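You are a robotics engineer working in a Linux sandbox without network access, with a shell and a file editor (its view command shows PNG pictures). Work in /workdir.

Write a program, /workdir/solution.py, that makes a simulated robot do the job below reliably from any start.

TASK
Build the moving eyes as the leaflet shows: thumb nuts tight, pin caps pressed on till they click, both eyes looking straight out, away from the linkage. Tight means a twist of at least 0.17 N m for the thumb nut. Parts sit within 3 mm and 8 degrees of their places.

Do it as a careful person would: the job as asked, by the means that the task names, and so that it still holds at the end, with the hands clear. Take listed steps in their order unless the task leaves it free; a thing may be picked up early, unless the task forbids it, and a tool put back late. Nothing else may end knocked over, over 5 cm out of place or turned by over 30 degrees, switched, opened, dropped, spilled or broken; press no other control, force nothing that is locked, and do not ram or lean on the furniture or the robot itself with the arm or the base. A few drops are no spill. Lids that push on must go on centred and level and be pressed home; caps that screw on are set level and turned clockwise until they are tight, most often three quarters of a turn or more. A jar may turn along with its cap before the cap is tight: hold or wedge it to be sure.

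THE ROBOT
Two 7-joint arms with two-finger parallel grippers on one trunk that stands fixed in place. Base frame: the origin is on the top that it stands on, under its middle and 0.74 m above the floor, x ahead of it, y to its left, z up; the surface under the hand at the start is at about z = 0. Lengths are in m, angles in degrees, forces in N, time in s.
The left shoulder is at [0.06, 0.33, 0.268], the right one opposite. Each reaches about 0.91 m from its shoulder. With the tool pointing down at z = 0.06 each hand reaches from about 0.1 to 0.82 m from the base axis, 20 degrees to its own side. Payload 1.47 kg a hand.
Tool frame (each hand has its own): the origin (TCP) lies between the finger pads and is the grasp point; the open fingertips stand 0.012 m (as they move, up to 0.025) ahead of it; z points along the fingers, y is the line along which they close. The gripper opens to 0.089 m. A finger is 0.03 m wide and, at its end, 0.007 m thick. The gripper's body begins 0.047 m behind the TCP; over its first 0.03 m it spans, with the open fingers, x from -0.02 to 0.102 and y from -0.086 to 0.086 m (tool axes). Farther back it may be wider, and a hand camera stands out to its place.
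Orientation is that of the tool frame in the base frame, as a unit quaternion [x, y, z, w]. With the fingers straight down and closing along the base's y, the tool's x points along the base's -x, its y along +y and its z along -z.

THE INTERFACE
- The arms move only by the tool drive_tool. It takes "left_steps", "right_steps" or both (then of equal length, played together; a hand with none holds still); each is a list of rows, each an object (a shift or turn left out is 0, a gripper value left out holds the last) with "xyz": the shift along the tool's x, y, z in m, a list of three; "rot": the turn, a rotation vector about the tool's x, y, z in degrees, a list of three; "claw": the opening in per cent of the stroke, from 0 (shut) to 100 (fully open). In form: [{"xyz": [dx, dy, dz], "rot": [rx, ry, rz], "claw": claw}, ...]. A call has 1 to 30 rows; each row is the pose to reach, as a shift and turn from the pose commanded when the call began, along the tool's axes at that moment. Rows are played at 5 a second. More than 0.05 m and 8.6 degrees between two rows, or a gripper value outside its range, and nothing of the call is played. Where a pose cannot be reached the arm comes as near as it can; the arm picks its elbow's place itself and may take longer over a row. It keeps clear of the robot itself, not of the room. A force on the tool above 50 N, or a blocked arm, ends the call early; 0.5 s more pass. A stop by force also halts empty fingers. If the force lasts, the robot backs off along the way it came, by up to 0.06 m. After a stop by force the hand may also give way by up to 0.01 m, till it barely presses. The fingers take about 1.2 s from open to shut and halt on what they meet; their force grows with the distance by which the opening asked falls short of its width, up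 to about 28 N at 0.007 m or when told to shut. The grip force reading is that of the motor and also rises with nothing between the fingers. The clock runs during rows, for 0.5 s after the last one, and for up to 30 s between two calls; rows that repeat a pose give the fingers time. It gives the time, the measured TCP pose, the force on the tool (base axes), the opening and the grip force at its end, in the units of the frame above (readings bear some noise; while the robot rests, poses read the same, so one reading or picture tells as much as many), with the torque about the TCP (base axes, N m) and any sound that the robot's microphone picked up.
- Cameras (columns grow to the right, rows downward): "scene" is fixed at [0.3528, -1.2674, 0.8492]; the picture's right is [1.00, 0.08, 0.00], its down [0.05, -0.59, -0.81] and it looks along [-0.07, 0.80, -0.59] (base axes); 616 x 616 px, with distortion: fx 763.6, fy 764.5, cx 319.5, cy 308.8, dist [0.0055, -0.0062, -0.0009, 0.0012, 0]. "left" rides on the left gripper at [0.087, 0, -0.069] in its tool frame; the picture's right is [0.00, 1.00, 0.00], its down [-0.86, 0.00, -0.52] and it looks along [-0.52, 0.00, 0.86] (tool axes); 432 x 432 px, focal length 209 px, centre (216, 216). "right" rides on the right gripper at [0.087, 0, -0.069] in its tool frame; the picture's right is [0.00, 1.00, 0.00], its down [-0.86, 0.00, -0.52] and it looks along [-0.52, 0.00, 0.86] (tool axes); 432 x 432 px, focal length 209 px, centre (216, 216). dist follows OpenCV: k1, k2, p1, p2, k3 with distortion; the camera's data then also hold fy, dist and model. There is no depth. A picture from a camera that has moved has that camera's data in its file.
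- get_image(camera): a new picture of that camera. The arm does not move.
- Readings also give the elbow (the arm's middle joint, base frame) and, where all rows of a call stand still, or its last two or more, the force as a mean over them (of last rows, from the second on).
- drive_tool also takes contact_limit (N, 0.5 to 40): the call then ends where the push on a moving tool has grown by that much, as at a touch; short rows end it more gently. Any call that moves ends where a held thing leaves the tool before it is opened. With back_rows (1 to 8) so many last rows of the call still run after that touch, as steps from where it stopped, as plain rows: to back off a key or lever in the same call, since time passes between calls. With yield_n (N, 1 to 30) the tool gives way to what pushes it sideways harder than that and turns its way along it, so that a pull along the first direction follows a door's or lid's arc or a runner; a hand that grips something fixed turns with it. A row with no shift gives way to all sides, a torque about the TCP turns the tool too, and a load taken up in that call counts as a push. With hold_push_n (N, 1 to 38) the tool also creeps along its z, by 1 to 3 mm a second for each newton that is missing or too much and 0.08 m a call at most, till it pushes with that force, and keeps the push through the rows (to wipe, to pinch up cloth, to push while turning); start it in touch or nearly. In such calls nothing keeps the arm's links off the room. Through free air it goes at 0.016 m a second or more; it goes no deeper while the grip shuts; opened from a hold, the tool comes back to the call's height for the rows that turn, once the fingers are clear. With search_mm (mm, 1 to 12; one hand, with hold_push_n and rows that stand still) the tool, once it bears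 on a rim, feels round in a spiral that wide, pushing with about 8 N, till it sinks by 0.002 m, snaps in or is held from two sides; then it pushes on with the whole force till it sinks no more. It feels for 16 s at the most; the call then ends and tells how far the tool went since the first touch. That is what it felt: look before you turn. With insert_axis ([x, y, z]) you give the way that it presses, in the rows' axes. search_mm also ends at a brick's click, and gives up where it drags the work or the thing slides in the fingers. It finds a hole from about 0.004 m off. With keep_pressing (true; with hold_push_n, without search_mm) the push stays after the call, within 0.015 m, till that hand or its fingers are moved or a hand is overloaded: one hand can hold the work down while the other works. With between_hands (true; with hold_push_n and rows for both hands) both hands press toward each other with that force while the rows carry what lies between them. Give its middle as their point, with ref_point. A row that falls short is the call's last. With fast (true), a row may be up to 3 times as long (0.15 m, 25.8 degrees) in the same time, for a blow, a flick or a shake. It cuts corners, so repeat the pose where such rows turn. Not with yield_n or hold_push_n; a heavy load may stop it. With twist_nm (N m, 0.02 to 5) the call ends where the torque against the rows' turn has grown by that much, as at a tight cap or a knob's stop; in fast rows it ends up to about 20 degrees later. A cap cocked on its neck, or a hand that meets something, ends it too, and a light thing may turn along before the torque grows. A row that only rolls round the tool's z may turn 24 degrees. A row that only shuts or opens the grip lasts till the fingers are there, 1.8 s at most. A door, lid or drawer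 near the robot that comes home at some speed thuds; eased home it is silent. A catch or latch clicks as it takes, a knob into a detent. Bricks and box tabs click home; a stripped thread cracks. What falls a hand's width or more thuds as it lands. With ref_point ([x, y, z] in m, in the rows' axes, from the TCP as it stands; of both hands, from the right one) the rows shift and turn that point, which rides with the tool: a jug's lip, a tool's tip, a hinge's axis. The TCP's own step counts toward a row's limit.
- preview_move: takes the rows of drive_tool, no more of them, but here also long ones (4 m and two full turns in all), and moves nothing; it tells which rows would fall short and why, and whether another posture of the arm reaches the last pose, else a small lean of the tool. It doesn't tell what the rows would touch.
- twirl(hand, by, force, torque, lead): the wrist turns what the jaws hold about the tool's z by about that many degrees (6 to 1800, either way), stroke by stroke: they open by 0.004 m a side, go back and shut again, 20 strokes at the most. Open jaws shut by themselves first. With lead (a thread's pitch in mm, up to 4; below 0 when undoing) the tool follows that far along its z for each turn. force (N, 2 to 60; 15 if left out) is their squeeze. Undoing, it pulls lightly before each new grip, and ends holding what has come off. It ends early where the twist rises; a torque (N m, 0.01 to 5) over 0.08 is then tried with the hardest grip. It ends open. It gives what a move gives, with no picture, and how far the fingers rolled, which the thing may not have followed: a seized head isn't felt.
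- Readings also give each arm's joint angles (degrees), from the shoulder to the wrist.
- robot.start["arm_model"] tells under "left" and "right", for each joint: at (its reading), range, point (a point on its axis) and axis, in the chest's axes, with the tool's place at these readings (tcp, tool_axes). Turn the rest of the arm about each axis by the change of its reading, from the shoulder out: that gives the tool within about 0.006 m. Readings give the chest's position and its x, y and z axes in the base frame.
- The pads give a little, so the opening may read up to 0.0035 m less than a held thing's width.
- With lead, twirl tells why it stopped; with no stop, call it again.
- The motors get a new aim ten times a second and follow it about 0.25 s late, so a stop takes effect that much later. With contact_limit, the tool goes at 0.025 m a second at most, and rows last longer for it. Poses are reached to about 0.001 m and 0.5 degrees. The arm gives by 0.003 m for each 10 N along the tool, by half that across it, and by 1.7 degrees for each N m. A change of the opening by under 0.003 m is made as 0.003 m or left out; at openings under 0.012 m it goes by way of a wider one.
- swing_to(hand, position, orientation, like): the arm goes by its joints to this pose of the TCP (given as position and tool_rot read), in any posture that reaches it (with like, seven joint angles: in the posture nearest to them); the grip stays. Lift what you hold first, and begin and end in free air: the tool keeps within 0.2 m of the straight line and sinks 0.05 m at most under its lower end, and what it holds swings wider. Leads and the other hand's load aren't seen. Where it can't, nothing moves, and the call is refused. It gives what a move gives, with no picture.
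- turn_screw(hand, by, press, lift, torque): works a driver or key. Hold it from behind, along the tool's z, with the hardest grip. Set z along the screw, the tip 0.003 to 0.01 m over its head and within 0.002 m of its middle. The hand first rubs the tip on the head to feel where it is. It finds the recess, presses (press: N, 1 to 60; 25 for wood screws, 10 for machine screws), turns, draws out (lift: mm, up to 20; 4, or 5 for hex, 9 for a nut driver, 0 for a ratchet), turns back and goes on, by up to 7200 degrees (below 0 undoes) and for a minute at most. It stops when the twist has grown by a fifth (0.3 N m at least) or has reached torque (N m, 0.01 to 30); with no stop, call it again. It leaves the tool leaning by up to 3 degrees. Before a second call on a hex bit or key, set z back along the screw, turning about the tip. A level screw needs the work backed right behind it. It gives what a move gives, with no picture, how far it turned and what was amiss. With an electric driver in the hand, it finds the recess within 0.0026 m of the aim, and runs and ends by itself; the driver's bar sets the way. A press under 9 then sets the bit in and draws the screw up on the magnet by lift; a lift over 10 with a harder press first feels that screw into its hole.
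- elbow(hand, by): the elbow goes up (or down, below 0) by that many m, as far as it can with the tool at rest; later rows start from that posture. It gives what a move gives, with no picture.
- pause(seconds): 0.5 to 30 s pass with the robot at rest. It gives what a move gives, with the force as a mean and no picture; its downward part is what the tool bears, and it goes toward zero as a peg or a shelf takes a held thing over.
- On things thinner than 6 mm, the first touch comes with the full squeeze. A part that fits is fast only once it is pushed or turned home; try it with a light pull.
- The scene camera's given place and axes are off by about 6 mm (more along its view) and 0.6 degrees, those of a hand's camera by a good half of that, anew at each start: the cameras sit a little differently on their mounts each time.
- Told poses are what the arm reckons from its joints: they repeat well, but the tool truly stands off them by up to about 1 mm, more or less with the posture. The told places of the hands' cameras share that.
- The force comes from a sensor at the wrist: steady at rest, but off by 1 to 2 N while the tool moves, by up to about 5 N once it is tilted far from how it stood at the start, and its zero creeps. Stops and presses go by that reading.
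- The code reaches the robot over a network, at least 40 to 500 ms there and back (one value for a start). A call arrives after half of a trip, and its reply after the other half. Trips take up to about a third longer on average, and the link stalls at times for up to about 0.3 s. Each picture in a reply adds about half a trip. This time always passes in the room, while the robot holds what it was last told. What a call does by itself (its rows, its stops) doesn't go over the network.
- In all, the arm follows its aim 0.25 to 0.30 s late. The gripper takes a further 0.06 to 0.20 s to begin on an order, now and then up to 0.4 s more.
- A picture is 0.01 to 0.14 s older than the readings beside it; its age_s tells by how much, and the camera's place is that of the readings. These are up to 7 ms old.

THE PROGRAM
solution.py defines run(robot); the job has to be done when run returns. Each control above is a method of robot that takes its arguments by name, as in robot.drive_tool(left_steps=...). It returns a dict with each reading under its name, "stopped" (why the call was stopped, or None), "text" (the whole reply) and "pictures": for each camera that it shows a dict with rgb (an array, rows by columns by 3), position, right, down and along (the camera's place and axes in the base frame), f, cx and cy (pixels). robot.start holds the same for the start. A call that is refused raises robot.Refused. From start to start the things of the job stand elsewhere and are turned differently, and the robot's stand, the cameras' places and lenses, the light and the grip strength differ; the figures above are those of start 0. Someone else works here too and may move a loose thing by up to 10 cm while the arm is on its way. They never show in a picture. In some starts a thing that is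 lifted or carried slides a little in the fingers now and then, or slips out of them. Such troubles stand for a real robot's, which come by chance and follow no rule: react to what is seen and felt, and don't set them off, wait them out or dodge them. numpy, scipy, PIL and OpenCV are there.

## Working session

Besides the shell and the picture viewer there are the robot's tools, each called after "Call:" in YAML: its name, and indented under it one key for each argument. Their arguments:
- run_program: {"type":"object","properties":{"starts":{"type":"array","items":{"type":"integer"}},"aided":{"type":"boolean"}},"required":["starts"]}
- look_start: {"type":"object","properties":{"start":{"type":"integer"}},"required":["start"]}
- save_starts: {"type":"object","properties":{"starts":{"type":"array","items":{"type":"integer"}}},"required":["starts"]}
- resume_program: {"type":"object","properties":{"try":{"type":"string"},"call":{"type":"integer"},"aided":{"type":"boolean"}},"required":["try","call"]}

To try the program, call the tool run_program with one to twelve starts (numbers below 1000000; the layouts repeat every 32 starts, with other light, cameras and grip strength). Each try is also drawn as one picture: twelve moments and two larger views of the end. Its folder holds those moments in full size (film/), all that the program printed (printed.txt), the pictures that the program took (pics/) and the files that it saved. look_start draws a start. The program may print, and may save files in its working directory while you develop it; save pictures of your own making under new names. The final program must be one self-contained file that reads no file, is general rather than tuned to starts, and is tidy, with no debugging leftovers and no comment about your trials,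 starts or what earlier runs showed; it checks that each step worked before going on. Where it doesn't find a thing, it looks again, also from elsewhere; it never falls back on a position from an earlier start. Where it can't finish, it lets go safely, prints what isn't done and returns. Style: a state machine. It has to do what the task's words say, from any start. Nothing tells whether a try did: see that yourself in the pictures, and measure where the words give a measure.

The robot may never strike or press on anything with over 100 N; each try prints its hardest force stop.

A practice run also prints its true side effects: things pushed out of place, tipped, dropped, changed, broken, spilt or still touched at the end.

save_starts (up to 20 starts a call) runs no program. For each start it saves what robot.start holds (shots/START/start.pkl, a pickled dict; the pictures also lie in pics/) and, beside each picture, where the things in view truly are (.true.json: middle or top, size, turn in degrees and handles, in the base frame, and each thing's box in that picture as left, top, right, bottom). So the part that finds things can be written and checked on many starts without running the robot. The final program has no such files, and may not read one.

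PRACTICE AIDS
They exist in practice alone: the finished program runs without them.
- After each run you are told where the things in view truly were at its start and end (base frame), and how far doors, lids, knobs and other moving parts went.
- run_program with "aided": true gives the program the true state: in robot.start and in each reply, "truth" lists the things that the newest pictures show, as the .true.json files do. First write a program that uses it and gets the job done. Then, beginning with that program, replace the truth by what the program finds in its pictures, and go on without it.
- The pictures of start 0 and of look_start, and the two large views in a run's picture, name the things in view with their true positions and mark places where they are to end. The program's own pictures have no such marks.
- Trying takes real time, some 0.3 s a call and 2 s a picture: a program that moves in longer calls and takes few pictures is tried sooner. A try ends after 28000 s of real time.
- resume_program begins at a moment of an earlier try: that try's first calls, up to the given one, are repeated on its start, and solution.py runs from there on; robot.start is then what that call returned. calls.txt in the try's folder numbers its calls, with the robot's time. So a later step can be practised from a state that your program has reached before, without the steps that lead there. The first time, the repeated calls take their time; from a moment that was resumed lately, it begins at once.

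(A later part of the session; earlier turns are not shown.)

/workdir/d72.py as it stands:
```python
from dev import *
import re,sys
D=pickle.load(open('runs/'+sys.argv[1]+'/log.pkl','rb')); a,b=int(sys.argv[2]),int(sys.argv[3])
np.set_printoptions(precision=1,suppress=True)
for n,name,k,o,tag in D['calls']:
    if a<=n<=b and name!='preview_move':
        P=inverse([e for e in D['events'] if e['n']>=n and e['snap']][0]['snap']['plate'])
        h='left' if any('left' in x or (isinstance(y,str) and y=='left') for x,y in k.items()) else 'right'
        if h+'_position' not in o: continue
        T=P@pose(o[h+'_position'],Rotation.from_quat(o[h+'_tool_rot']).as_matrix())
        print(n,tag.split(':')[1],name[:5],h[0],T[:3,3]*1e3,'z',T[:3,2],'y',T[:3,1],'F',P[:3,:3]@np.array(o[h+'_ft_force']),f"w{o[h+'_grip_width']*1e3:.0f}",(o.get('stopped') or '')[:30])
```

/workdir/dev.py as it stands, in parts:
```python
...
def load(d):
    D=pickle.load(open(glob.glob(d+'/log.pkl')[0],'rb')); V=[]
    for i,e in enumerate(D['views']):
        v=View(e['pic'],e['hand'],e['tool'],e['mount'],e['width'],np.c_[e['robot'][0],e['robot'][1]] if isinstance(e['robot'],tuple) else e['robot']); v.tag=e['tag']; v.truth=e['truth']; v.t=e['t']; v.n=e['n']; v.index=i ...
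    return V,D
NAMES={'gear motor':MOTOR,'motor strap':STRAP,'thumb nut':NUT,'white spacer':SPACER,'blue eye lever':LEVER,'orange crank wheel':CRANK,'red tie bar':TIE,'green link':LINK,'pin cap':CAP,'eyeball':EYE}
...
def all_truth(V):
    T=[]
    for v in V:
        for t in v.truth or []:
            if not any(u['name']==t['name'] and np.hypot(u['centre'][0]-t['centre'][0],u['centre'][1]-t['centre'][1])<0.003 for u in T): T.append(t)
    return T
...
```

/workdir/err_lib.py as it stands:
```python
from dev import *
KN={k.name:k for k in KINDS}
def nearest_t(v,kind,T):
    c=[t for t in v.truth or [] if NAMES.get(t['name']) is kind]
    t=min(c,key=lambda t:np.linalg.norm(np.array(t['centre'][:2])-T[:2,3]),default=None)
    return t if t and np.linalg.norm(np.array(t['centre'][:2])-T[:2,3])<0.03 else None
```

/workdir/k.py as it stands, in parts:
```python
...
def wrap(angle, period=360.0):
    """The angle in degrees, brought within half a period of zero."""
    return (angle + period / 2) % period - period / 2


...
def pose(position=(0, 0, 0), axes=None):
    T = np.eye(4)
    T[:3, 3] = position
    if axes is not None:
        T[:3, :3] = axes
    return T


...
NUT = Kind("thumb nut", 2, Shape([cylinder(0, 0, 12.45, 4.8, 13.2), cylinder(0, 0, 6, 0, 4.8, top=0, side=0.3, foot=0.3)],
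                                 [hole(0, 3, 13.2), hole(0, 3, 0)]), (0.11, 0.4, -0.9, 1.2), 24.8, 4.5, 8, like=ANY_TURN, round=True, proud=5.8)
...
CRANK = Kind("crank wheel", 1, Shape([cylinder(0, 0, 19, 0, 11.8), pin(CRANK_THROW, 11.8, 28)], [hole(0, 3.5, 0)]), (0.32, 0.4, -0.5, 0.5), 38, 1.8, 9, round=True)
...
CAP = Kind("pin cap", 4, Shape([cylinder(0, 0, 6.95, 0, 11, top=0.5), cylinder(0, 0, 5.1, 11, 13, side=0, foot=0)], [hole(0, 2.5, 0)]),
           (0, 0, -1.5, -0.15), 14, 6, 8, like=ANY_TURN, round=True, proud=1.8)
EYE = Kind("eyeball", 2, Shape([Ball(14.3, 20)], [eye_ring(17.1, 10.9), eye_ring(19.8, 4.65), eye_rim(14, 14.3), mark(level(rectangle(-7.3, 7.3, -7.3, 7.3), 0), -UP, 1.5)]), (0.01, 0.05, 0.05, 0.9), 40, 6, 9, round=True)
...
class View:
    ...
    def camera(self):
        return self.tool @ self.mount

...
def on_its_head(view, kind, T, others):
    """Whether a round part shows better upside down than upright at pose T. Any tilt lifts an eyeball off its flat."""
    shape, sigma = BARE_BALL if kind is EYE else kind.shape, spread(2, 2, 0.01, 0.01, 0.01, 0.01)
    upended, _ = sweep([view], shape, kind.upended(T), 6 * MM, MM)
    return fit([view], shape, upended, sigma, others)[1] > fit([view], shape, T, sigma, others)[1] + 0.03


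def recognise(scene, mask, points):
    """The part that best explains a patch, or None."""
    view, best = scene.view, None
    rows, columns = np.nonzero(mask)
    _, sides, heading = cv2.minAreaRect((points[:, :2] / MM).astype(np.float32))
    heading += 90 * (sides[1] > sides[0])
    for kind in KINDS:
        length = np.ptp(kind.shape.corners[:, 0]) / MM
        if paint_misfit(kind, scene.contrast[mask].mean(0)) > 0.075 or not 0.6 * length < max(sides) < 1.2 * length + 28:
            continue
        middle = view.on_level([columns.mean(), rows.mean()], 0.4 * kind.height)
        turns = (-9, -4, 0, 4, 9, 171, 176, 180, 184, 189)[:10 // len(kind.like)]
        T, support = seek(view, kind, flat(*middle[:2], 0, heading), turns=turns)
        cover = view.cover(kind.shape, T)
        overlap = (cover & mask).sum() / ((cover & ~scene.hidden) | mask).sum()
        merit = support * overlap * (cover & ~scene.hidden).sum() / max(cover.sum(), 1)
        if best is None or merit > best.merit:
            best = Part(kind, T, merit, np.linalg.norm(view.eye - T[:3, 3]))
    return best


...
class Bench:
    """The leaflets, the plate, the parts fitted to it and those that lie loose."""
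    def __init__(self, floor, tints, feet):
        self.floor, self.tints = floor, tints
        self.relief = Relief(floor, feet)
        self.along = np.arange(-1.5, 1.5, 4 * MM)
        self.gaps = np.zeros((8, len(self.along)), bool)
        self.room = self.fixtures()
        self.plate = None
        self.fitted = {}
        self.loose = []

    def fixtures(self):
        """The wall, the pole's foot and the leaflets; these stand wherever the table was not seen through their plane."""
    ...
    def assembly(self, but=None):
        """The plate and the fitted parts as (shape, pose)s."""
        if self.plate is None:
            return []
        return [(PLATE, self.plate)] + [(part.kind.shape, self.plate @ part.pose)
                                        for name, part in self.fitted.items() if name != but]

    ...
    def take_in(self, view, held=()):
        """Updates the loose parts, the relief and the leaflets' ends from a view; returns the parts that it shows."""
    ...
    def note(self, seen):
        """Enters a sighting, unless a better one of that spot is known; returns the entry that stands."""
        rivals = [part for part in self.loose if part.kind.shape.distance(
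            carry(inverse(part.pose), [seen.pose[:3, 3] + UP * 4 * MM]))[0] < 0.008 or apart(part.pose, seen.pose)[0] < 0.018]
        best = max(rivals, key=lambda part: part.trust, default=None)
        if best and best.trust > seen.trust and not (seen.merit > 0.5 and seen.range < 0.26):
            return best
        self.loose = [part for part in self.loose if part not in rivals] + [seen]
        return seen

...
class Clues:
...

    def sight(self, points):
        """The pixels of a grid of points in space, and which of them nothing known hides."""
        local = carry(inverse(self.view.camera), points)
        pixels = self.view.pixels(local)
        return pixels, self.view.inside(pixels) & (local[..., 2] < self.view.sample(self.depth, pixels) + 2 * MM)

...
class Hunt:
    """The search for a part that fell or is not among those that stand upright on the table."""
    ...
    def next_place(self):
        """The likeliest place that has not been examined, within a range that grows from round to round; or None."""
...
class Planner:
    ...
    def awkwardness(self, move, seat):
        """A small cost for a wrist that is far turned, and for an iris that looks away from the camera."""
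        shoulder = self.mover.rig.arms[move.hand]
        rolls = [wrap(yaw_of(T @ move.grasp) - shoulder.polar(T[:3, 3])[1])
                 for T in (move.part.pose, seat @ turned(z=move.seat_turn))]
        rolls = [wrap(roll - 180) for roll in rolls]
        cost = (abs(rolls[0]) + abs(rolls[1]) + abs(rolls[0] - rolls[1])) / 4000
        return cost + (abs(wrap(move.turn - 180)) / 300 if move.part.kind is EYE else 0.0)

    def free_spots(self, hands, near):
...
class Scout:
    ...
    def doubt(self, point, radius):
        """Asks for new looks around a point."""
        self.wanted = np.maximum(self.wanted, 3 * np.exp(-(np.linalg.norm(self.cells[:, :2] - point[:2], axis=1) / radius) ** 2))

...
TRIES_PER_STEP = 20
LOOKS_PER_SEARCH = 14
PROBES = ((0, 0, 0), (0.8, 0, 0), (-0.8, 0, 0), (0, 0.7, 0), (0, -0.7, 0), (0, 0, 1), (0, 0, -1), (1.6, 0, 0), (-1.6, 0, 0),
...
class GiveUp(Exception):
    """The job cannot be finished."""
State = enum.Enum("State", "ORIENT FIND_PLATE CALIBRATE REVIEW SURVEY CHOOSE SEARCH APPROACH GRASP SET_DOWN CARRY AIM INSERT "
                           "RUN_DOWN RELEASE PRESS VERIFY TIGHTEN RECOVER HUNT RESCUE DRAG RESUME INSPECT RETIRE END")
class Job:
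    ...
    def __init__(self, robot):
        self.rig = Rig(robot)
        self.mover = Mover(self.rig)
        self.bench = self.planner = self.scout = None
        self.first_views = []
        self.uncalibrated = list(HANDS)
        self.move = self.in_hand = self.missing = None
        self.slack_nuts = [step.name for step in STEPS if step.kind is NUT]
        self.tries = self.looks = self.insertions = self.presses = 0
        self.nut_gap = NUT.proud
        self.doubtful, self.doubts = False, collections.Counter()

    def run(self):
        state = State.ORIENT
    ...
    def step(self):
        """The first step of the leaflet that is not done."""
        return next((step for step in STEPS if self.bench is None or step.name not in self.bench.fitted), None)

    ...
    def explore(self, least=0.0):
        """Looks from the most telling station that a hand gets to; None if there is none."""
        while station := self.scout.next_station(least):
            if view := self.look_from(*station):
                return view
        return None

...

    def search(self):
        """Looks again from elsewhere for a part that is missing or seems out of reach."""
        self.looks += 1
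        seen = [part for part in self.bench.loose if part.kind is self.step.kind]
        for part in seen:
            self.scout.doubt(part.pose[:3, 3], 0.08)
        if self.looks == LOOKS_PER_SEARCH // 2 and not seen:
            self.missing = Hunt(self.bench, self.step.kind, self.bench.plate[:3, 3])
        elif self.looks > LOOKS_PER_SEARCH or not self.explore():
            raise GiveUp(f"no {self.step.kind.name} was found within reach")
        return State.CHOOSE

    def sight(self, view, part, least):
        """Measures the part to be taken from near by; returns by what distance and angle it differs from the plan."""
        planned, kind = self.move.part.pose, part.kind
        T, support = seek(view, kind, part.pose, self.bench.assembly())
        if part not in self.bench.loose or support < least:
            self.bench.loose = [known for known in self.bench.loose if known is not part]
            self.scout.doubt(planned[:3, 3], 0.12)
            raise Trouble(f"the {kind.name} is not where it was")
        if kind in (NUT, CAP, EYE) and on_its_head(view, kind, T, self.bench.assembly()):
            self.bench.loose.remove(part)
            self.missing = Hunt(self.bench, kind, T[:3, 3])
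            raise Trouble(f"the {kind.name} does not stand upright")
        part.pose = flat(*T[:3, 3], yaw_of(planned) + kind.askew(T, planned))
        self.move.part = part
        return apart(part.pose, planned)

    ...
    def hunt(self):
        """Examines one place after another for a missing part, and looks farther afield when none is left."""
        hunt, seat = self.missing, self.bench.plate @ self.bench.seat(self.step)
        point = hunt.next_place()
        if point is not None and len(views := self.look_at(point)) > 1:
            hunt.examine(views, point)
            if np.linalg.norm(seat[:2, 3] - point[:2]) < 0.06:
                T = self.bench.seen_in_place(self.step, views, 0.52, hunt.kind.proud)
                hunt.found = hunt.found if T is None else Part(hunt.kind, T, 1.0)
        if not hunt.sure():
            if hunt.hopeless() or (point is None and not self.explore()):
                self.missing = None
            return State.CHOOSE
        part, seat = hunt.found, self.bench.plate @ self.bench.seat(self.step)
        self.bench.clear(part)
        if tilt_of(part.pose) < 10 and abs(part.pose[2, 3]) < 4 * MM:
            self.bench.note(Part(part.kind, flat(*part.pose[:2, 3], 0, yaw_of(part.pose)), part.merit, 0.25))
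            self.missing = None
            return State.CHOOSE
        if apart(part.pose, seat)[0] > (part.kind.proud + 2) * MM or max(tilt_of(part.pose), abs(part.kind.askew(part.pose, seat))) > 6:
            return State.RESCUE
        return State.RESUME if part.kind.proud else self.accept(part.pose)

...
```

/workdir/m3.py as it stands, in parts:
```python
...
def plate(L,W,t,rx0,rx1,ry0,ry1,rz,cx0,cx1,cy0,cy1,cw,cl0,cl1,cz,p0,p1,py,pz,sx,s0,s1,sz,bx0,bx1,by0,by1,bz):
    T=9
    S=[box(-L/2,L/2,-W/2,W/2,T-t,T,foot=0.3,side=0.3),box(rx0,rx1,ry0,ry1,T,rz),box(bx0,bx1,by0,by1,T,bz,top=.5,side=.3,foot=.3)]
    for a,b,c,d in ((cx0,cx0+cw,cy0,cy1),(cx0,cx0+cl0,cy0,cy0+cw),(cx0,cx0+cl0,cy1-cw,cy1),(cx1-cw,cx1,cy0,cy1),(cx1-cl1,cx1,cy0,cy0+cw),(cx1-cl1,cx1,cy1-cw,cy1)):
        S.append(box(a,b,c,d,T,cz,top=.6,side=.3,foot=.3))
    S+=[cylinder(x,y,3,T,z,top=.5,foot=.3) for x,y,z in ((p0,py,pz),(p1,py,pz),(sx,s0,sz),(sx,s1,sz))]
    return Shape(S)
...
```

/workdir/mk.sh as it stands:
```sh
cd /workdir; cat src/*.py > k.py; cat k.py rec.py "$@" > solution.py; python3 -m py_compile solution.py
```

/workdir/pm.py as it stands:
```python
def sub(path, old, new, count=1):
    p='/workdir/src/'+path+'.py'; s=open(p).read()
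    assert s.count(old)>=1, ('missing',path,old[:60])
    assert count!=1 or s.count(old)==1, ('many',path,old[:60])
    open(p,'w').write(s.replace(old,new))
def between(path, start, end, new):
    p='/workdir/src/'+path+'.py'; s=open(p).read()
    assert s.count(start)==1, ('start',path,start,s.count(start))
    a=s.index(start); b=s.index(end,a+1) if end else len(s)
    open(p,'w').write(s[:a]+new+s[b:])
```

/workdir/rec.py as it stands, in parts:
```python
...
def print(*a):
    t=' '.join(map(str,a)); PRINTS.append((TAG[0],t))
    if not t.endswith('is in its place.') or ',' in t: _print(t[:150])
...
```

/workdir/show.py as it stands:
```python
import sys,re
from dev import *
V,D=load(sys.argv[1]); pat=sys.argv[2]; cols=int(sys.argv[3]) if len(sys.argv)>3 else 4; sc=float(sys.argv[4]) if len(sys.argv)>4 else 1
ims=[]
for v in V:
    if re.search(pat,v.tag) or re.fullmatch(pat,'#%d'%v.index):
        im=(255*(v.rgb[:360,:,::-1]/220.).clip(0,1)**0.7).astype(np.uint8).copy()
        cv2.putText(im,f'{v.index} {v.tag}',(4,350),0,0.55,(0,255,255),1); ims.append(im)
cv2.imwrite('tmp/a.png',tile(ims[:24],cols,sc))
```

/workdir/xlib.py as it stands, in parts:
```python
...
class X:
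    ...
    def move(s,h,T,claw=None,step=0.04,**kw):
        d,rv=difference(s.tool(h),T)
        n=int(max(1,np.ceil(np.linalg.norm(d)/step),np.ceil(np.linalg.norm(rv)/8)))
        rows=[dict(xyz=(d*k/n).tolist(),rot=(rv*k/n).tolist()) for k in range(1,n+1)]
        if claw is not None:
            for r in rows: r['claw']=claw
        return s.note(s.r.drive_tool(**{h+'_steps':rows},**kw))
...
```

```bash
cd /workdir; python3 d72.py 041_start111 343 372;  python3 d72.py 041_start111 410 417; python3 show.py runs/041_start111 '#(73|74|75|77|79|80|86|87)' 4 0.9; python3 - <<'E'
import pickle,glob
for d in sorted(glob.glob('runs/041_*')):
    D=pickle.load(open(d+'/log.pkl','rb'))
    T=D['views'][-1]['truth']
    print(d[-3:],[round(t['foot_top_z'][0]*1e3,2) for t in T if 'nut' in t['name']],[round(t['foot_top_z'][0]*1e3,2) for t in T if 'cap' in t['name']], [c[3]['stopped'][-60:] for c in D['calls'] if c[1]=='twirl' and c[3]['stopped']][:1])
E
```

```text
343 grasp drive l [-214.1  -17.2   32.2] z [-0.3 -0.3 -0.9] y [ 0.7 -0.7  0. ] F [ 0.6 -0.6  1.2] w18 
344 grasp drive l [-193.2    1.1  101.5] z [-0.3 -0.3 -0.9] y [ 0.7 -0.7  0. ] F [0.3 0.1 0.7] w18 
345 carry swing l [-46.3 -60.8 100.2] z [-0.1 -0.4 -0.9] y [ 1.  -0.2  0. ] F [ 0.3 -0.4  0.4] w18 
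347 carry drive l [-47.  -60.4 101.2] z [-0.1 -0.4 -0.9] y [ 1.  -0.2  0. ] F [ 0.4 -0.7  0.1] w18 
349 aim drive l [-72.6 -53.6  80.8] z [-0.1 -0.4 -0.9] y [ 1.  -0.3  0. ] F [ 0.  -0.2  0.1] w18 
351 aim drive l [-71.2 -53.3  77.6] z [-0.1 -0.4 -0.9] y [ 1.  -0.3  0. ] F [ 0.4 -0.2  0.4] w18 
352 insert drive l [-71.5 -54.2  74.8] z [-0.1 -0.4 -0.9] y [ 1.  -0.3  0. ] F [ 0.2 -0.3  0.5] w18 stopped in row 4 (left hand): 
353 insert drive l [-71.7 -53.8  68.9] z [-0.1 -0.4 -0.9] y [ 1.  -0.3  0. ] F [0.8 0.6 0.8] w17 stopped in row 5 (left hand): 
354 insert drive l [-71.7 -53.4  88.2] z [-0.1 -0.4 -0.9] y [ 1.  -0.3  0. ] F [0.6 0.3 0.5] w17 
356 carry drive l [-46.9 -61.3 100.5] z [-0.1 -0.4 -0.9] y [ 1.  -0.3  0. ] F [0.4 0.  0.2] w17 
358 aim drive l [-71.2 -49.2  82.7] z [-0.1 -0.4 -0.9] y [ 1.  -0.3  0. ] F [ 0.4 -0.3  0.2] w17 
360 aim drive l [-70.2 -49.8  80.6] z [-0.1 -0.4 -0.9] y [ 1.  -0.3 -0. ] F [ 0.7 -0.1  0.4] w17 
361 insert drive l [-70.5 -49.9  74.3] z [-0.1 -0.4 -0.9] y [ 1.  -0.3 -0. ] F [ 0.5 -0.6  1.3] w17 stopped in row 7 (left hand): 
362 insert drive l [-71.6 -52.3  69.8] z [-0.1 -0.4 -0.9] y [ 1.  -0.3  0. ] F [ 0.7 -0.6  1.3] w16 stopped in row 5 (left hand): 
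363 insert drive l [-71.7 -52.2  90. ] z [-0.1 -0.4 -0.9] y [ 1.  -0.3  0. ] F [0.3 0.1 0.2] w16 
365 carry drive l [-46.  -56.3 103.9] z [-0.1 -0.4 -0.9] y [ 1.  -0.3  0. ] F [ 0.5 -0.1  0.1] w16 
367 aim drive l [-69.9 -46.2  84.4] z [-0.1 -0.4 -0.9] y [ 1.  -0.3 -0. ] F [ 0.1 -0.3  0.3] w16 
369 aim drive l [-70.1 -45.4  82.3] z [-0.1 -0.4 -0.9] y [ 1.  -0.3  0. ] F [0.1 0.  0.6] w16 
370 insert drive l [-70.3 -45.3  73.5] z [-0.1 -0.4 -0.9] y [ 1.  -0.3  0. ] F [ 0.4 -0.2  0.6] w16 stopped in row 8 (left hand): 
371 insert drive l [-72.  -51.4  70.2] z [-0.1 -0.4 -0.9] y [ 1.  -0.2  0. ] F [1.3 0.  1.6] w17 stopped in row 5 (left hand): 
372 insert drive l [-72.3 -51.8  91.9] z [-0.1 -0.4 -0.9] y [ 1.  -0.2  0. ] F [ 0.1 -0.3  0.2] w17 
411 aim drive l [-74.2 -54.7  79.9] z [ 0.3 -0.3 -0.9] y [ 0.7  0.7 -0. ] F [ 0.6 -0.4  0.1] w17 
413 aim drive l [-74.1 -54.6  78.1] z [ 0.3 -0.3 -0.9] y [ 0.7  0.7 -0. ] F [ 0.5 -0.4  0.6] w17 
414 insert drive l [-74.3 -54.4  75.1] z [ 0.3 -0.3 -0.9] y [ 0.7  0.7 -0. ] F [ 0.5 -0.2  0.7] w17 stopped in row 4 (left hand): 
415 insert drive l [-72.2 -57.4  39.8] z [ 0.3 -0.3 -0.9] y [ 0.7  0.7 -0. ] F [ 0.6 -0.3  1.2] w17 stopped in row 5 (left hand): 
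416 release drive l [-72.2 -57.4  39.7] z [ 0.3 -0.3 -0.9] y [0.7 0.7 0. ] F [ 0.6 -0.5  0.6] w26 
417 release drive l [-72.7 -57.4  89.6] z [ 0.3 -0.3 -0.9] y [ 0.7  0.7 -0. ] F [ 0.6  0.1 -0.1] w26 
102 [39.0, 38.0] [46.0, 54.0] ['the twist at the wrist rose to the torque asked for']
103 [38.0, 39.0] [46.0, 46.0] ['the twist at the wrist rose to the torque asked for']
105 [38.0, 39.0] [0.0, 0.0] ['the twist at the wrist rose to the torque asked for']
106 [39.0, 38.0] [54.0, 54.0] ['the twist at the wrist rose to the torque asked for']
108 [39.0, 38.0] [46.0, 54.0] ['the twist at the wrist rose to the torque asked for']
109 [39.0, 38.0] [46.0, 54.0] ['the twist at the wrist rose to the torque asked for']
111 [39.0, 38.0] [54.0, 54.0] ['the twist at the wrist rose to the torque asked for']
115 [39.0, 38.0] [46.0, 46.0] ['the twist at the wrist rose to the torque asked for']
117 [38.0, 39.0] [54.0, 46.0] ['the twist at the wrist rose to the torque asked for']
119 [38.0, 39.0] [46.0, 46.0] ['the twist at the wrist rose to the torque asked for']
121 [39.0, 38.0] [46.0, 46.0] ['the twist at the wrist rose to the torque asked for']
124 [39.0, 39.0] [54.0, 46.0] ['the twist at the wrist rose to the torque asked for']
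```

View /workdir/tmp/a.png

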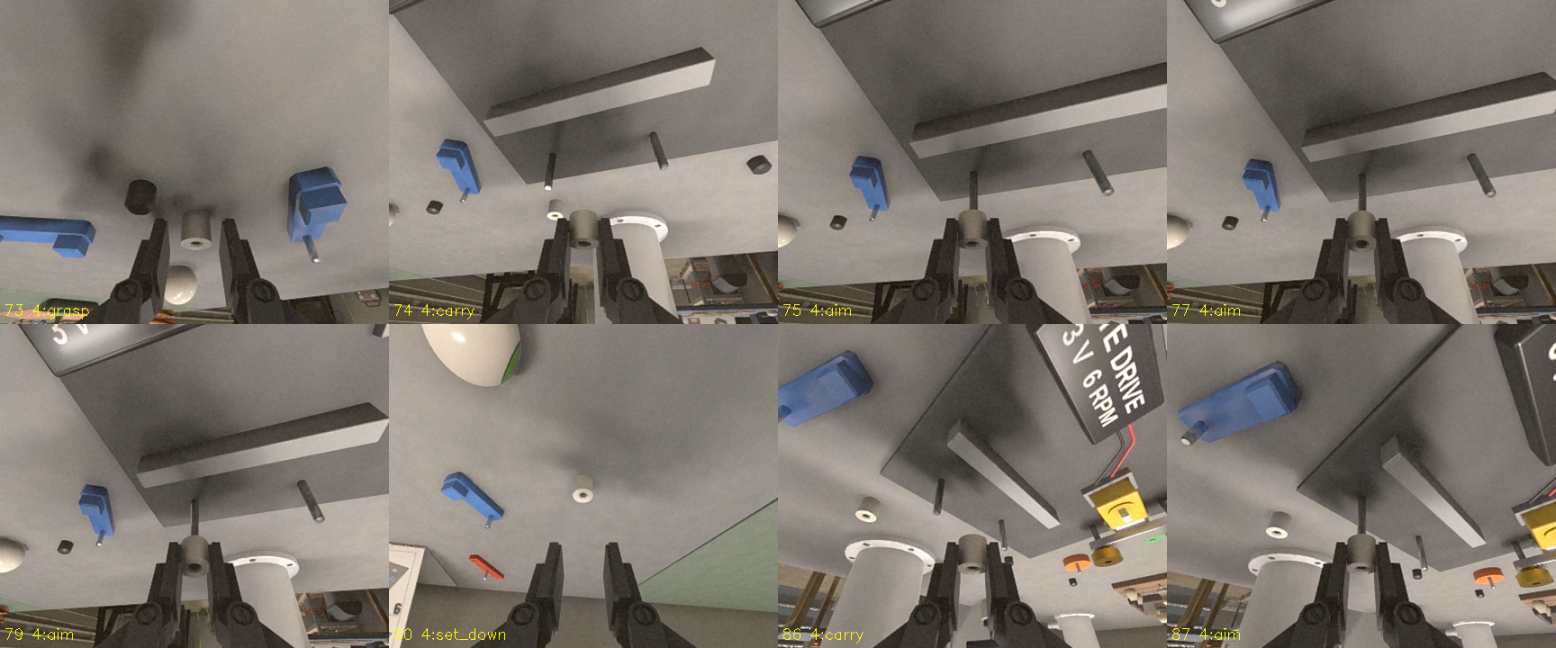

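```bash
cd /workdir; cat > /tmp/ed.py <<'E'
from pm import *
sub('j_table', """    \"\"\"The part that best explains a patch, or None.\"\"\"
    view, best = scene.view, None
    rows, columns = np.nonzero(mask)
""", """    \"\"\"The part that best explains a patch, or None. A patch that is cut by the picture's border counts less.\"\"\"
    view, best = scene.view, None
    rows, columns = np.nonzero(mask)
    whole = 1.0 if mask[2:-2, 2:-2].sum() == len(rows) else 0.72
""")
sub('j_table', "merit = support * overlap *", "merit = whole * support * overlap *")
sub('k_bench', """        self.loose = []
""", """        self.loose = []
        self.sightings = []
""")
sub('k_bench', """        \"\"\"Enters a sighting, unless a better one of that spot is known; returns the entry that stands.\"\"\"
""", """        \"\"\"Enters a sighting, unless a better one of that spot is known; returns the entry that stands.\"\"\"
        self.sightings.append(seen)
""")
between('m_job', "    def search(self):", "    def sight(self", '''    def search(self):
        """Looks again for a part that is missing or seems out of reach: where one was seen, all over, and lastly for a fallen one."""
        self.looks += 1
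        kind, centre = self.step.kind, self.bench.plate[:3, 3]
        seen = [part for part in self.bench.loose if part.kind is kind]
        if self.looks == 1:
            seen += [part for part in self.bench.sightings if part.kind is kind and part.merit > 0.55]
        for part in seen:
            if self.looks <= 4 or (part.merit > 0.55 and self.looks % 2):
                self.scout.doubt(part.pose[:3, 3], 0.08)
        if self.looks == 5:
            self.scout.doubt(centre, 0.5)
        if self.looks == LOOKS_PER_SEARCH - 4:
            self.missing = Hunt(self.bench, kind, centre)
        elif self.looks > LOOKS_PER_SEARCH or not self.explore():
            raise GiveUp(f"no {kind.name} was found within reach")
        return State.CHOOSE

''')
sub('m_job', "LOOKS_PER_SEARCH = 14", "LOOKS_PER_SEARCH = 18")
sub('m_job', """        if kind in (NUT, CAP, EYE) and on_its_head(view, kind, T, self.bench.assembly()):
""", """        if kind in (NUT, CAP, EYE) and self.misgivings.get(kind) and on_its_head(view, kind, T, self.bench.assembly()):
            self.misgivings[kind] -= 1
""")
sub('m_job', """        self.doubtful, self.doubts = False, collections.Counter()
""", """        self.doubtful, self.doubts = False, collections.Counter()
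        self.misgivings = {}        # for each kind that has gone missing, how often it may yet be taken to stand on its head
""")
sub('m_job', """        point = hunt.next_place()
""", """        self.misgivings.setdefault(hunt.kind, 3)
        point = hunt.next_place()
""")
sub('l_plan', """        \"\"\"A small cost for a wrist that is far turned, and for an iris that looks away from the camera.\"\"\"""",
 """        \"\"\"A small cost for a wrist that is far turned, an iris that looks away from the camera or a crank's pin beside a finger.\"\"\"""")
sub('l_plan', """        return cost + (abs(wrap(move.turn - 180)) / 300 if move.part.kind is EYE else 0.0)
""", """        unseen = {EYE: abs(wrap(move.turn - 180)) / 300, CRANK: 0.35 * math.sin(math.radians(move.turn)) ** 4}
        return cost + unseen.get(move.part.kind, 0.0)
""")
E
PYTHONPATH=. python3 /tmp/ed.py; sh mk.sh; cat mkres.py; python3 ev.py 041_start105 '^1:(hunt|recover|carry|set_down|rescue)' | head -30
```

```text
# mkres.py RUN CALL [last step index] [extra.py]: solution.py that goes on from the first 'choose' event at that call
import sys,pickle,base64,zlib,os
from k import *
run,n=sys.argv[1],int(sys.argv[2]); last=int(sys.argv[3]) if len(sys.argv)>3 else 99
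D=pickle.load(open('runs/'+run+'/log.pkl','rb'))
e=[e for e in D['events'] if e['n']==n][0]; s=e['snap']
slack=[st.name for st in STEPS if st.kind is NUT and not any(t==f'The {st.name} is tight.' for g,t in D['prints'] if int(g.split(':')[0])<=int(e['tag'].split(':')[0]))]
blob=base64.b64encode(zlib.compress(pickle.dumps(dict(s=s,X=D['extra'],slack=slack,start={k:D['start'][k] for k in ('arm_model','chest position','chest axes')})))).decode()
open('tmp/res.py','w').write(f'''
import base64,zlib
RES=_pickle.loads(zlib.decompress(base64.b64decode({blob!r})))
_init=Proxy.__init__
def _init2(s,r):
    _init(s,r); s.start=dict(r.start,**RES['start'])
Proxy.__init__=_init2
def _orient(self):
    s,X=RES['s'],RES['X']; KN={{k.name:k for k in KINDS}}; self.rig.mounts=dict(s['mounts'])
    b=self.bench=Bench(X['floor'],X['tints'],[np.zeros(3)]+[a.shoulder for a in self.rig.arms.values()])
    b.relief.clear=np.unpackbits(X['clear'])[:b.relief.clear.size].reshape(b.relief.clear.shape)>0; b.relief.bare=X['bare']; b.gaps=X['gaps']; b.room=b.fixtures(); self.mover.room=b.room
    b.plate=s['plate']; b.loose=[Part(KN[n],T,m,r) for n,T,m,r in s['loose']]; b.fitted={{k:Part([x for x in STEPS if x.name==k][0].kind,T) for k,T in s['fitted'].items()}}
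    self.planner,self.scout=Planner(self.mover,b),Scout(self.mover,b); self.scout.wanted*=0.01; self.uncalibrated=[]; self.slack_nuts=RES['slack']
    if s['missing']: self.missing=Hunt(b,KN[s['missing'][0]],s['missing'][1]); self.doubtful=True; self.scout.doubt(s['missing'][1],0.15)
    return State.CHOOSE
Job.orient=_orient
_choose=Job.choose
def _choose2(self):
    if self.step and STEPS.index(self.step)>{last} and not self.doubtful: return State.RETIRE
    return _choose(self)
Job.choose=_choose2
''')
os.system('sh mk.sh tmp/res.py '+' '.join(sys.argv[4:])); print(e['tag'],slack)
1:carry n113-115 v28-28 real1 cpu0 dt1 Trouble('the part slipped out of the right hand')
1:recover n115-118 v28-29 real2 cpu0 dt2 
1:hunt n118-131 v29-32 real16 cpu4 dt18 
1:hunt n131-143 v32-35 real19 cpu8 dt18 
1:hunt n143-148 v35-36 real9 cpu1 dt13 
1:hunt n148-160 v36-39 real15 cpu5 dt15 
1:hunt n160-164 v39-40 real6 cpu1 dt9 
1:hunt n164-168 v40-41 real4 cpu1 dt5 
1:hunt n168-172 v41-42 real4 cpu0 dt6 
1:hunt n172-185 v42-45 real21 cpu7 dt21 
1:carry n206-210 v50-51 real3 cpu0 dt3 
```

```bash
cd /workdir; cat > d76.py <<'E'
# replay the survey's views; missing and false parts
from err_lib import *
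import glob,sys
for d in sorted(glob.glob(sys.argv[1])):
    V,D=load(d); X=D['extra']
    e=[e for e in D['events'] if e['tag'].endswith('survey')][-1]; s=e['snap']
    b=Bench(X['floor'],X['tints'],[np.zeros(3)]); b.plate=s['plate']
    W=[v for v in V[:e['views']] if not v.tag.endswith('orient') or v.index%3==2]
    for v in W: v.mount=s['mounts'][v.hand]; b.take_in(v)
    T=[t for t in all_truth(V[:e['views']]) if t['name'] in NAMES]
    def cmp(L):
        miss=[t['name'] for t in T if not any(k==NAMES[t['name']].name and np.hypot(*(p[:2,3]-t['centre'][:2]))<0.03 for k,p,m in L)]
        false=[(k,p[:2,3].round(2).tolist(),round(float(m),2)) for k,p,m in L if not any(k==NAMES[t['name']].name and np.hypot(*(p[:2,3]-t['centre'][:2]))<0.03 for t in T)]
        return len(L),miss,[f for f in false if f[0]!='pin cap']
    print(d[-3:],len(T),'old',cmp([(k,p,m) for k,p,m,r in s['loose']]),'new',cmp([(p.kind.name,p.pose,p.merit) for p in b.loose]))
E
python3 d76.py 'runs/041_*'
```

```text
102 15 old (18, [], [('motor strap', [0.79, -0.27], 0.41)]) new (17, [], [])
103 16 old (19, [], [('motor strap', [0.46, 0.03], 0.46), ('crank wheel', [0.56, -0.39], 0.41)]) new (17, [], [])
105 16 old (18, [], [('motor strap', [0.45, 0.03], 0.46)]) new (17, [], [])
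106 17 old (18, [], [('motor strap', [0.46, 0.02], 0.42)]) new (17, [], [])
108 16 old (18, [], [('motor strap', [0.46, 0.03], 0.47)]) new (17, [], [])
109 16 old (19, [], [('thumb nut', [0.48, -0.51], 0.43), ('gear motor', [0.36, -0.67], 0.4)]) new (17, [], [])
111 16 old (18, [], [('thumb nut', [0.26, -0.06], 0.51)]) new (18, [], [('thumb nut', [0.26, -0.06], 0.37)])
115 16 old (18, ['eyeball'], [('motor strap', [0.46, 0.03], 0.4)]) new (17, ['eyeball'], [])
117 15 old (19, [], [('motor strap', [0.46, 0.02], 0.48), ('gear motor', [0.72, -0.33], 0.37)]) new (18, [], [('gear motor', [0.72, -0.33], 0.37)])
119 15 old (18, [], [('motor strap', [0.79, -0.26], 0.4)]) new (17, [], [])
121 15 old (17, [], []) new (17, [], [])
124 15 old (18, [], [('motor strap', [0.79, -0.27], 0.45)]) new (17, [], [])
```

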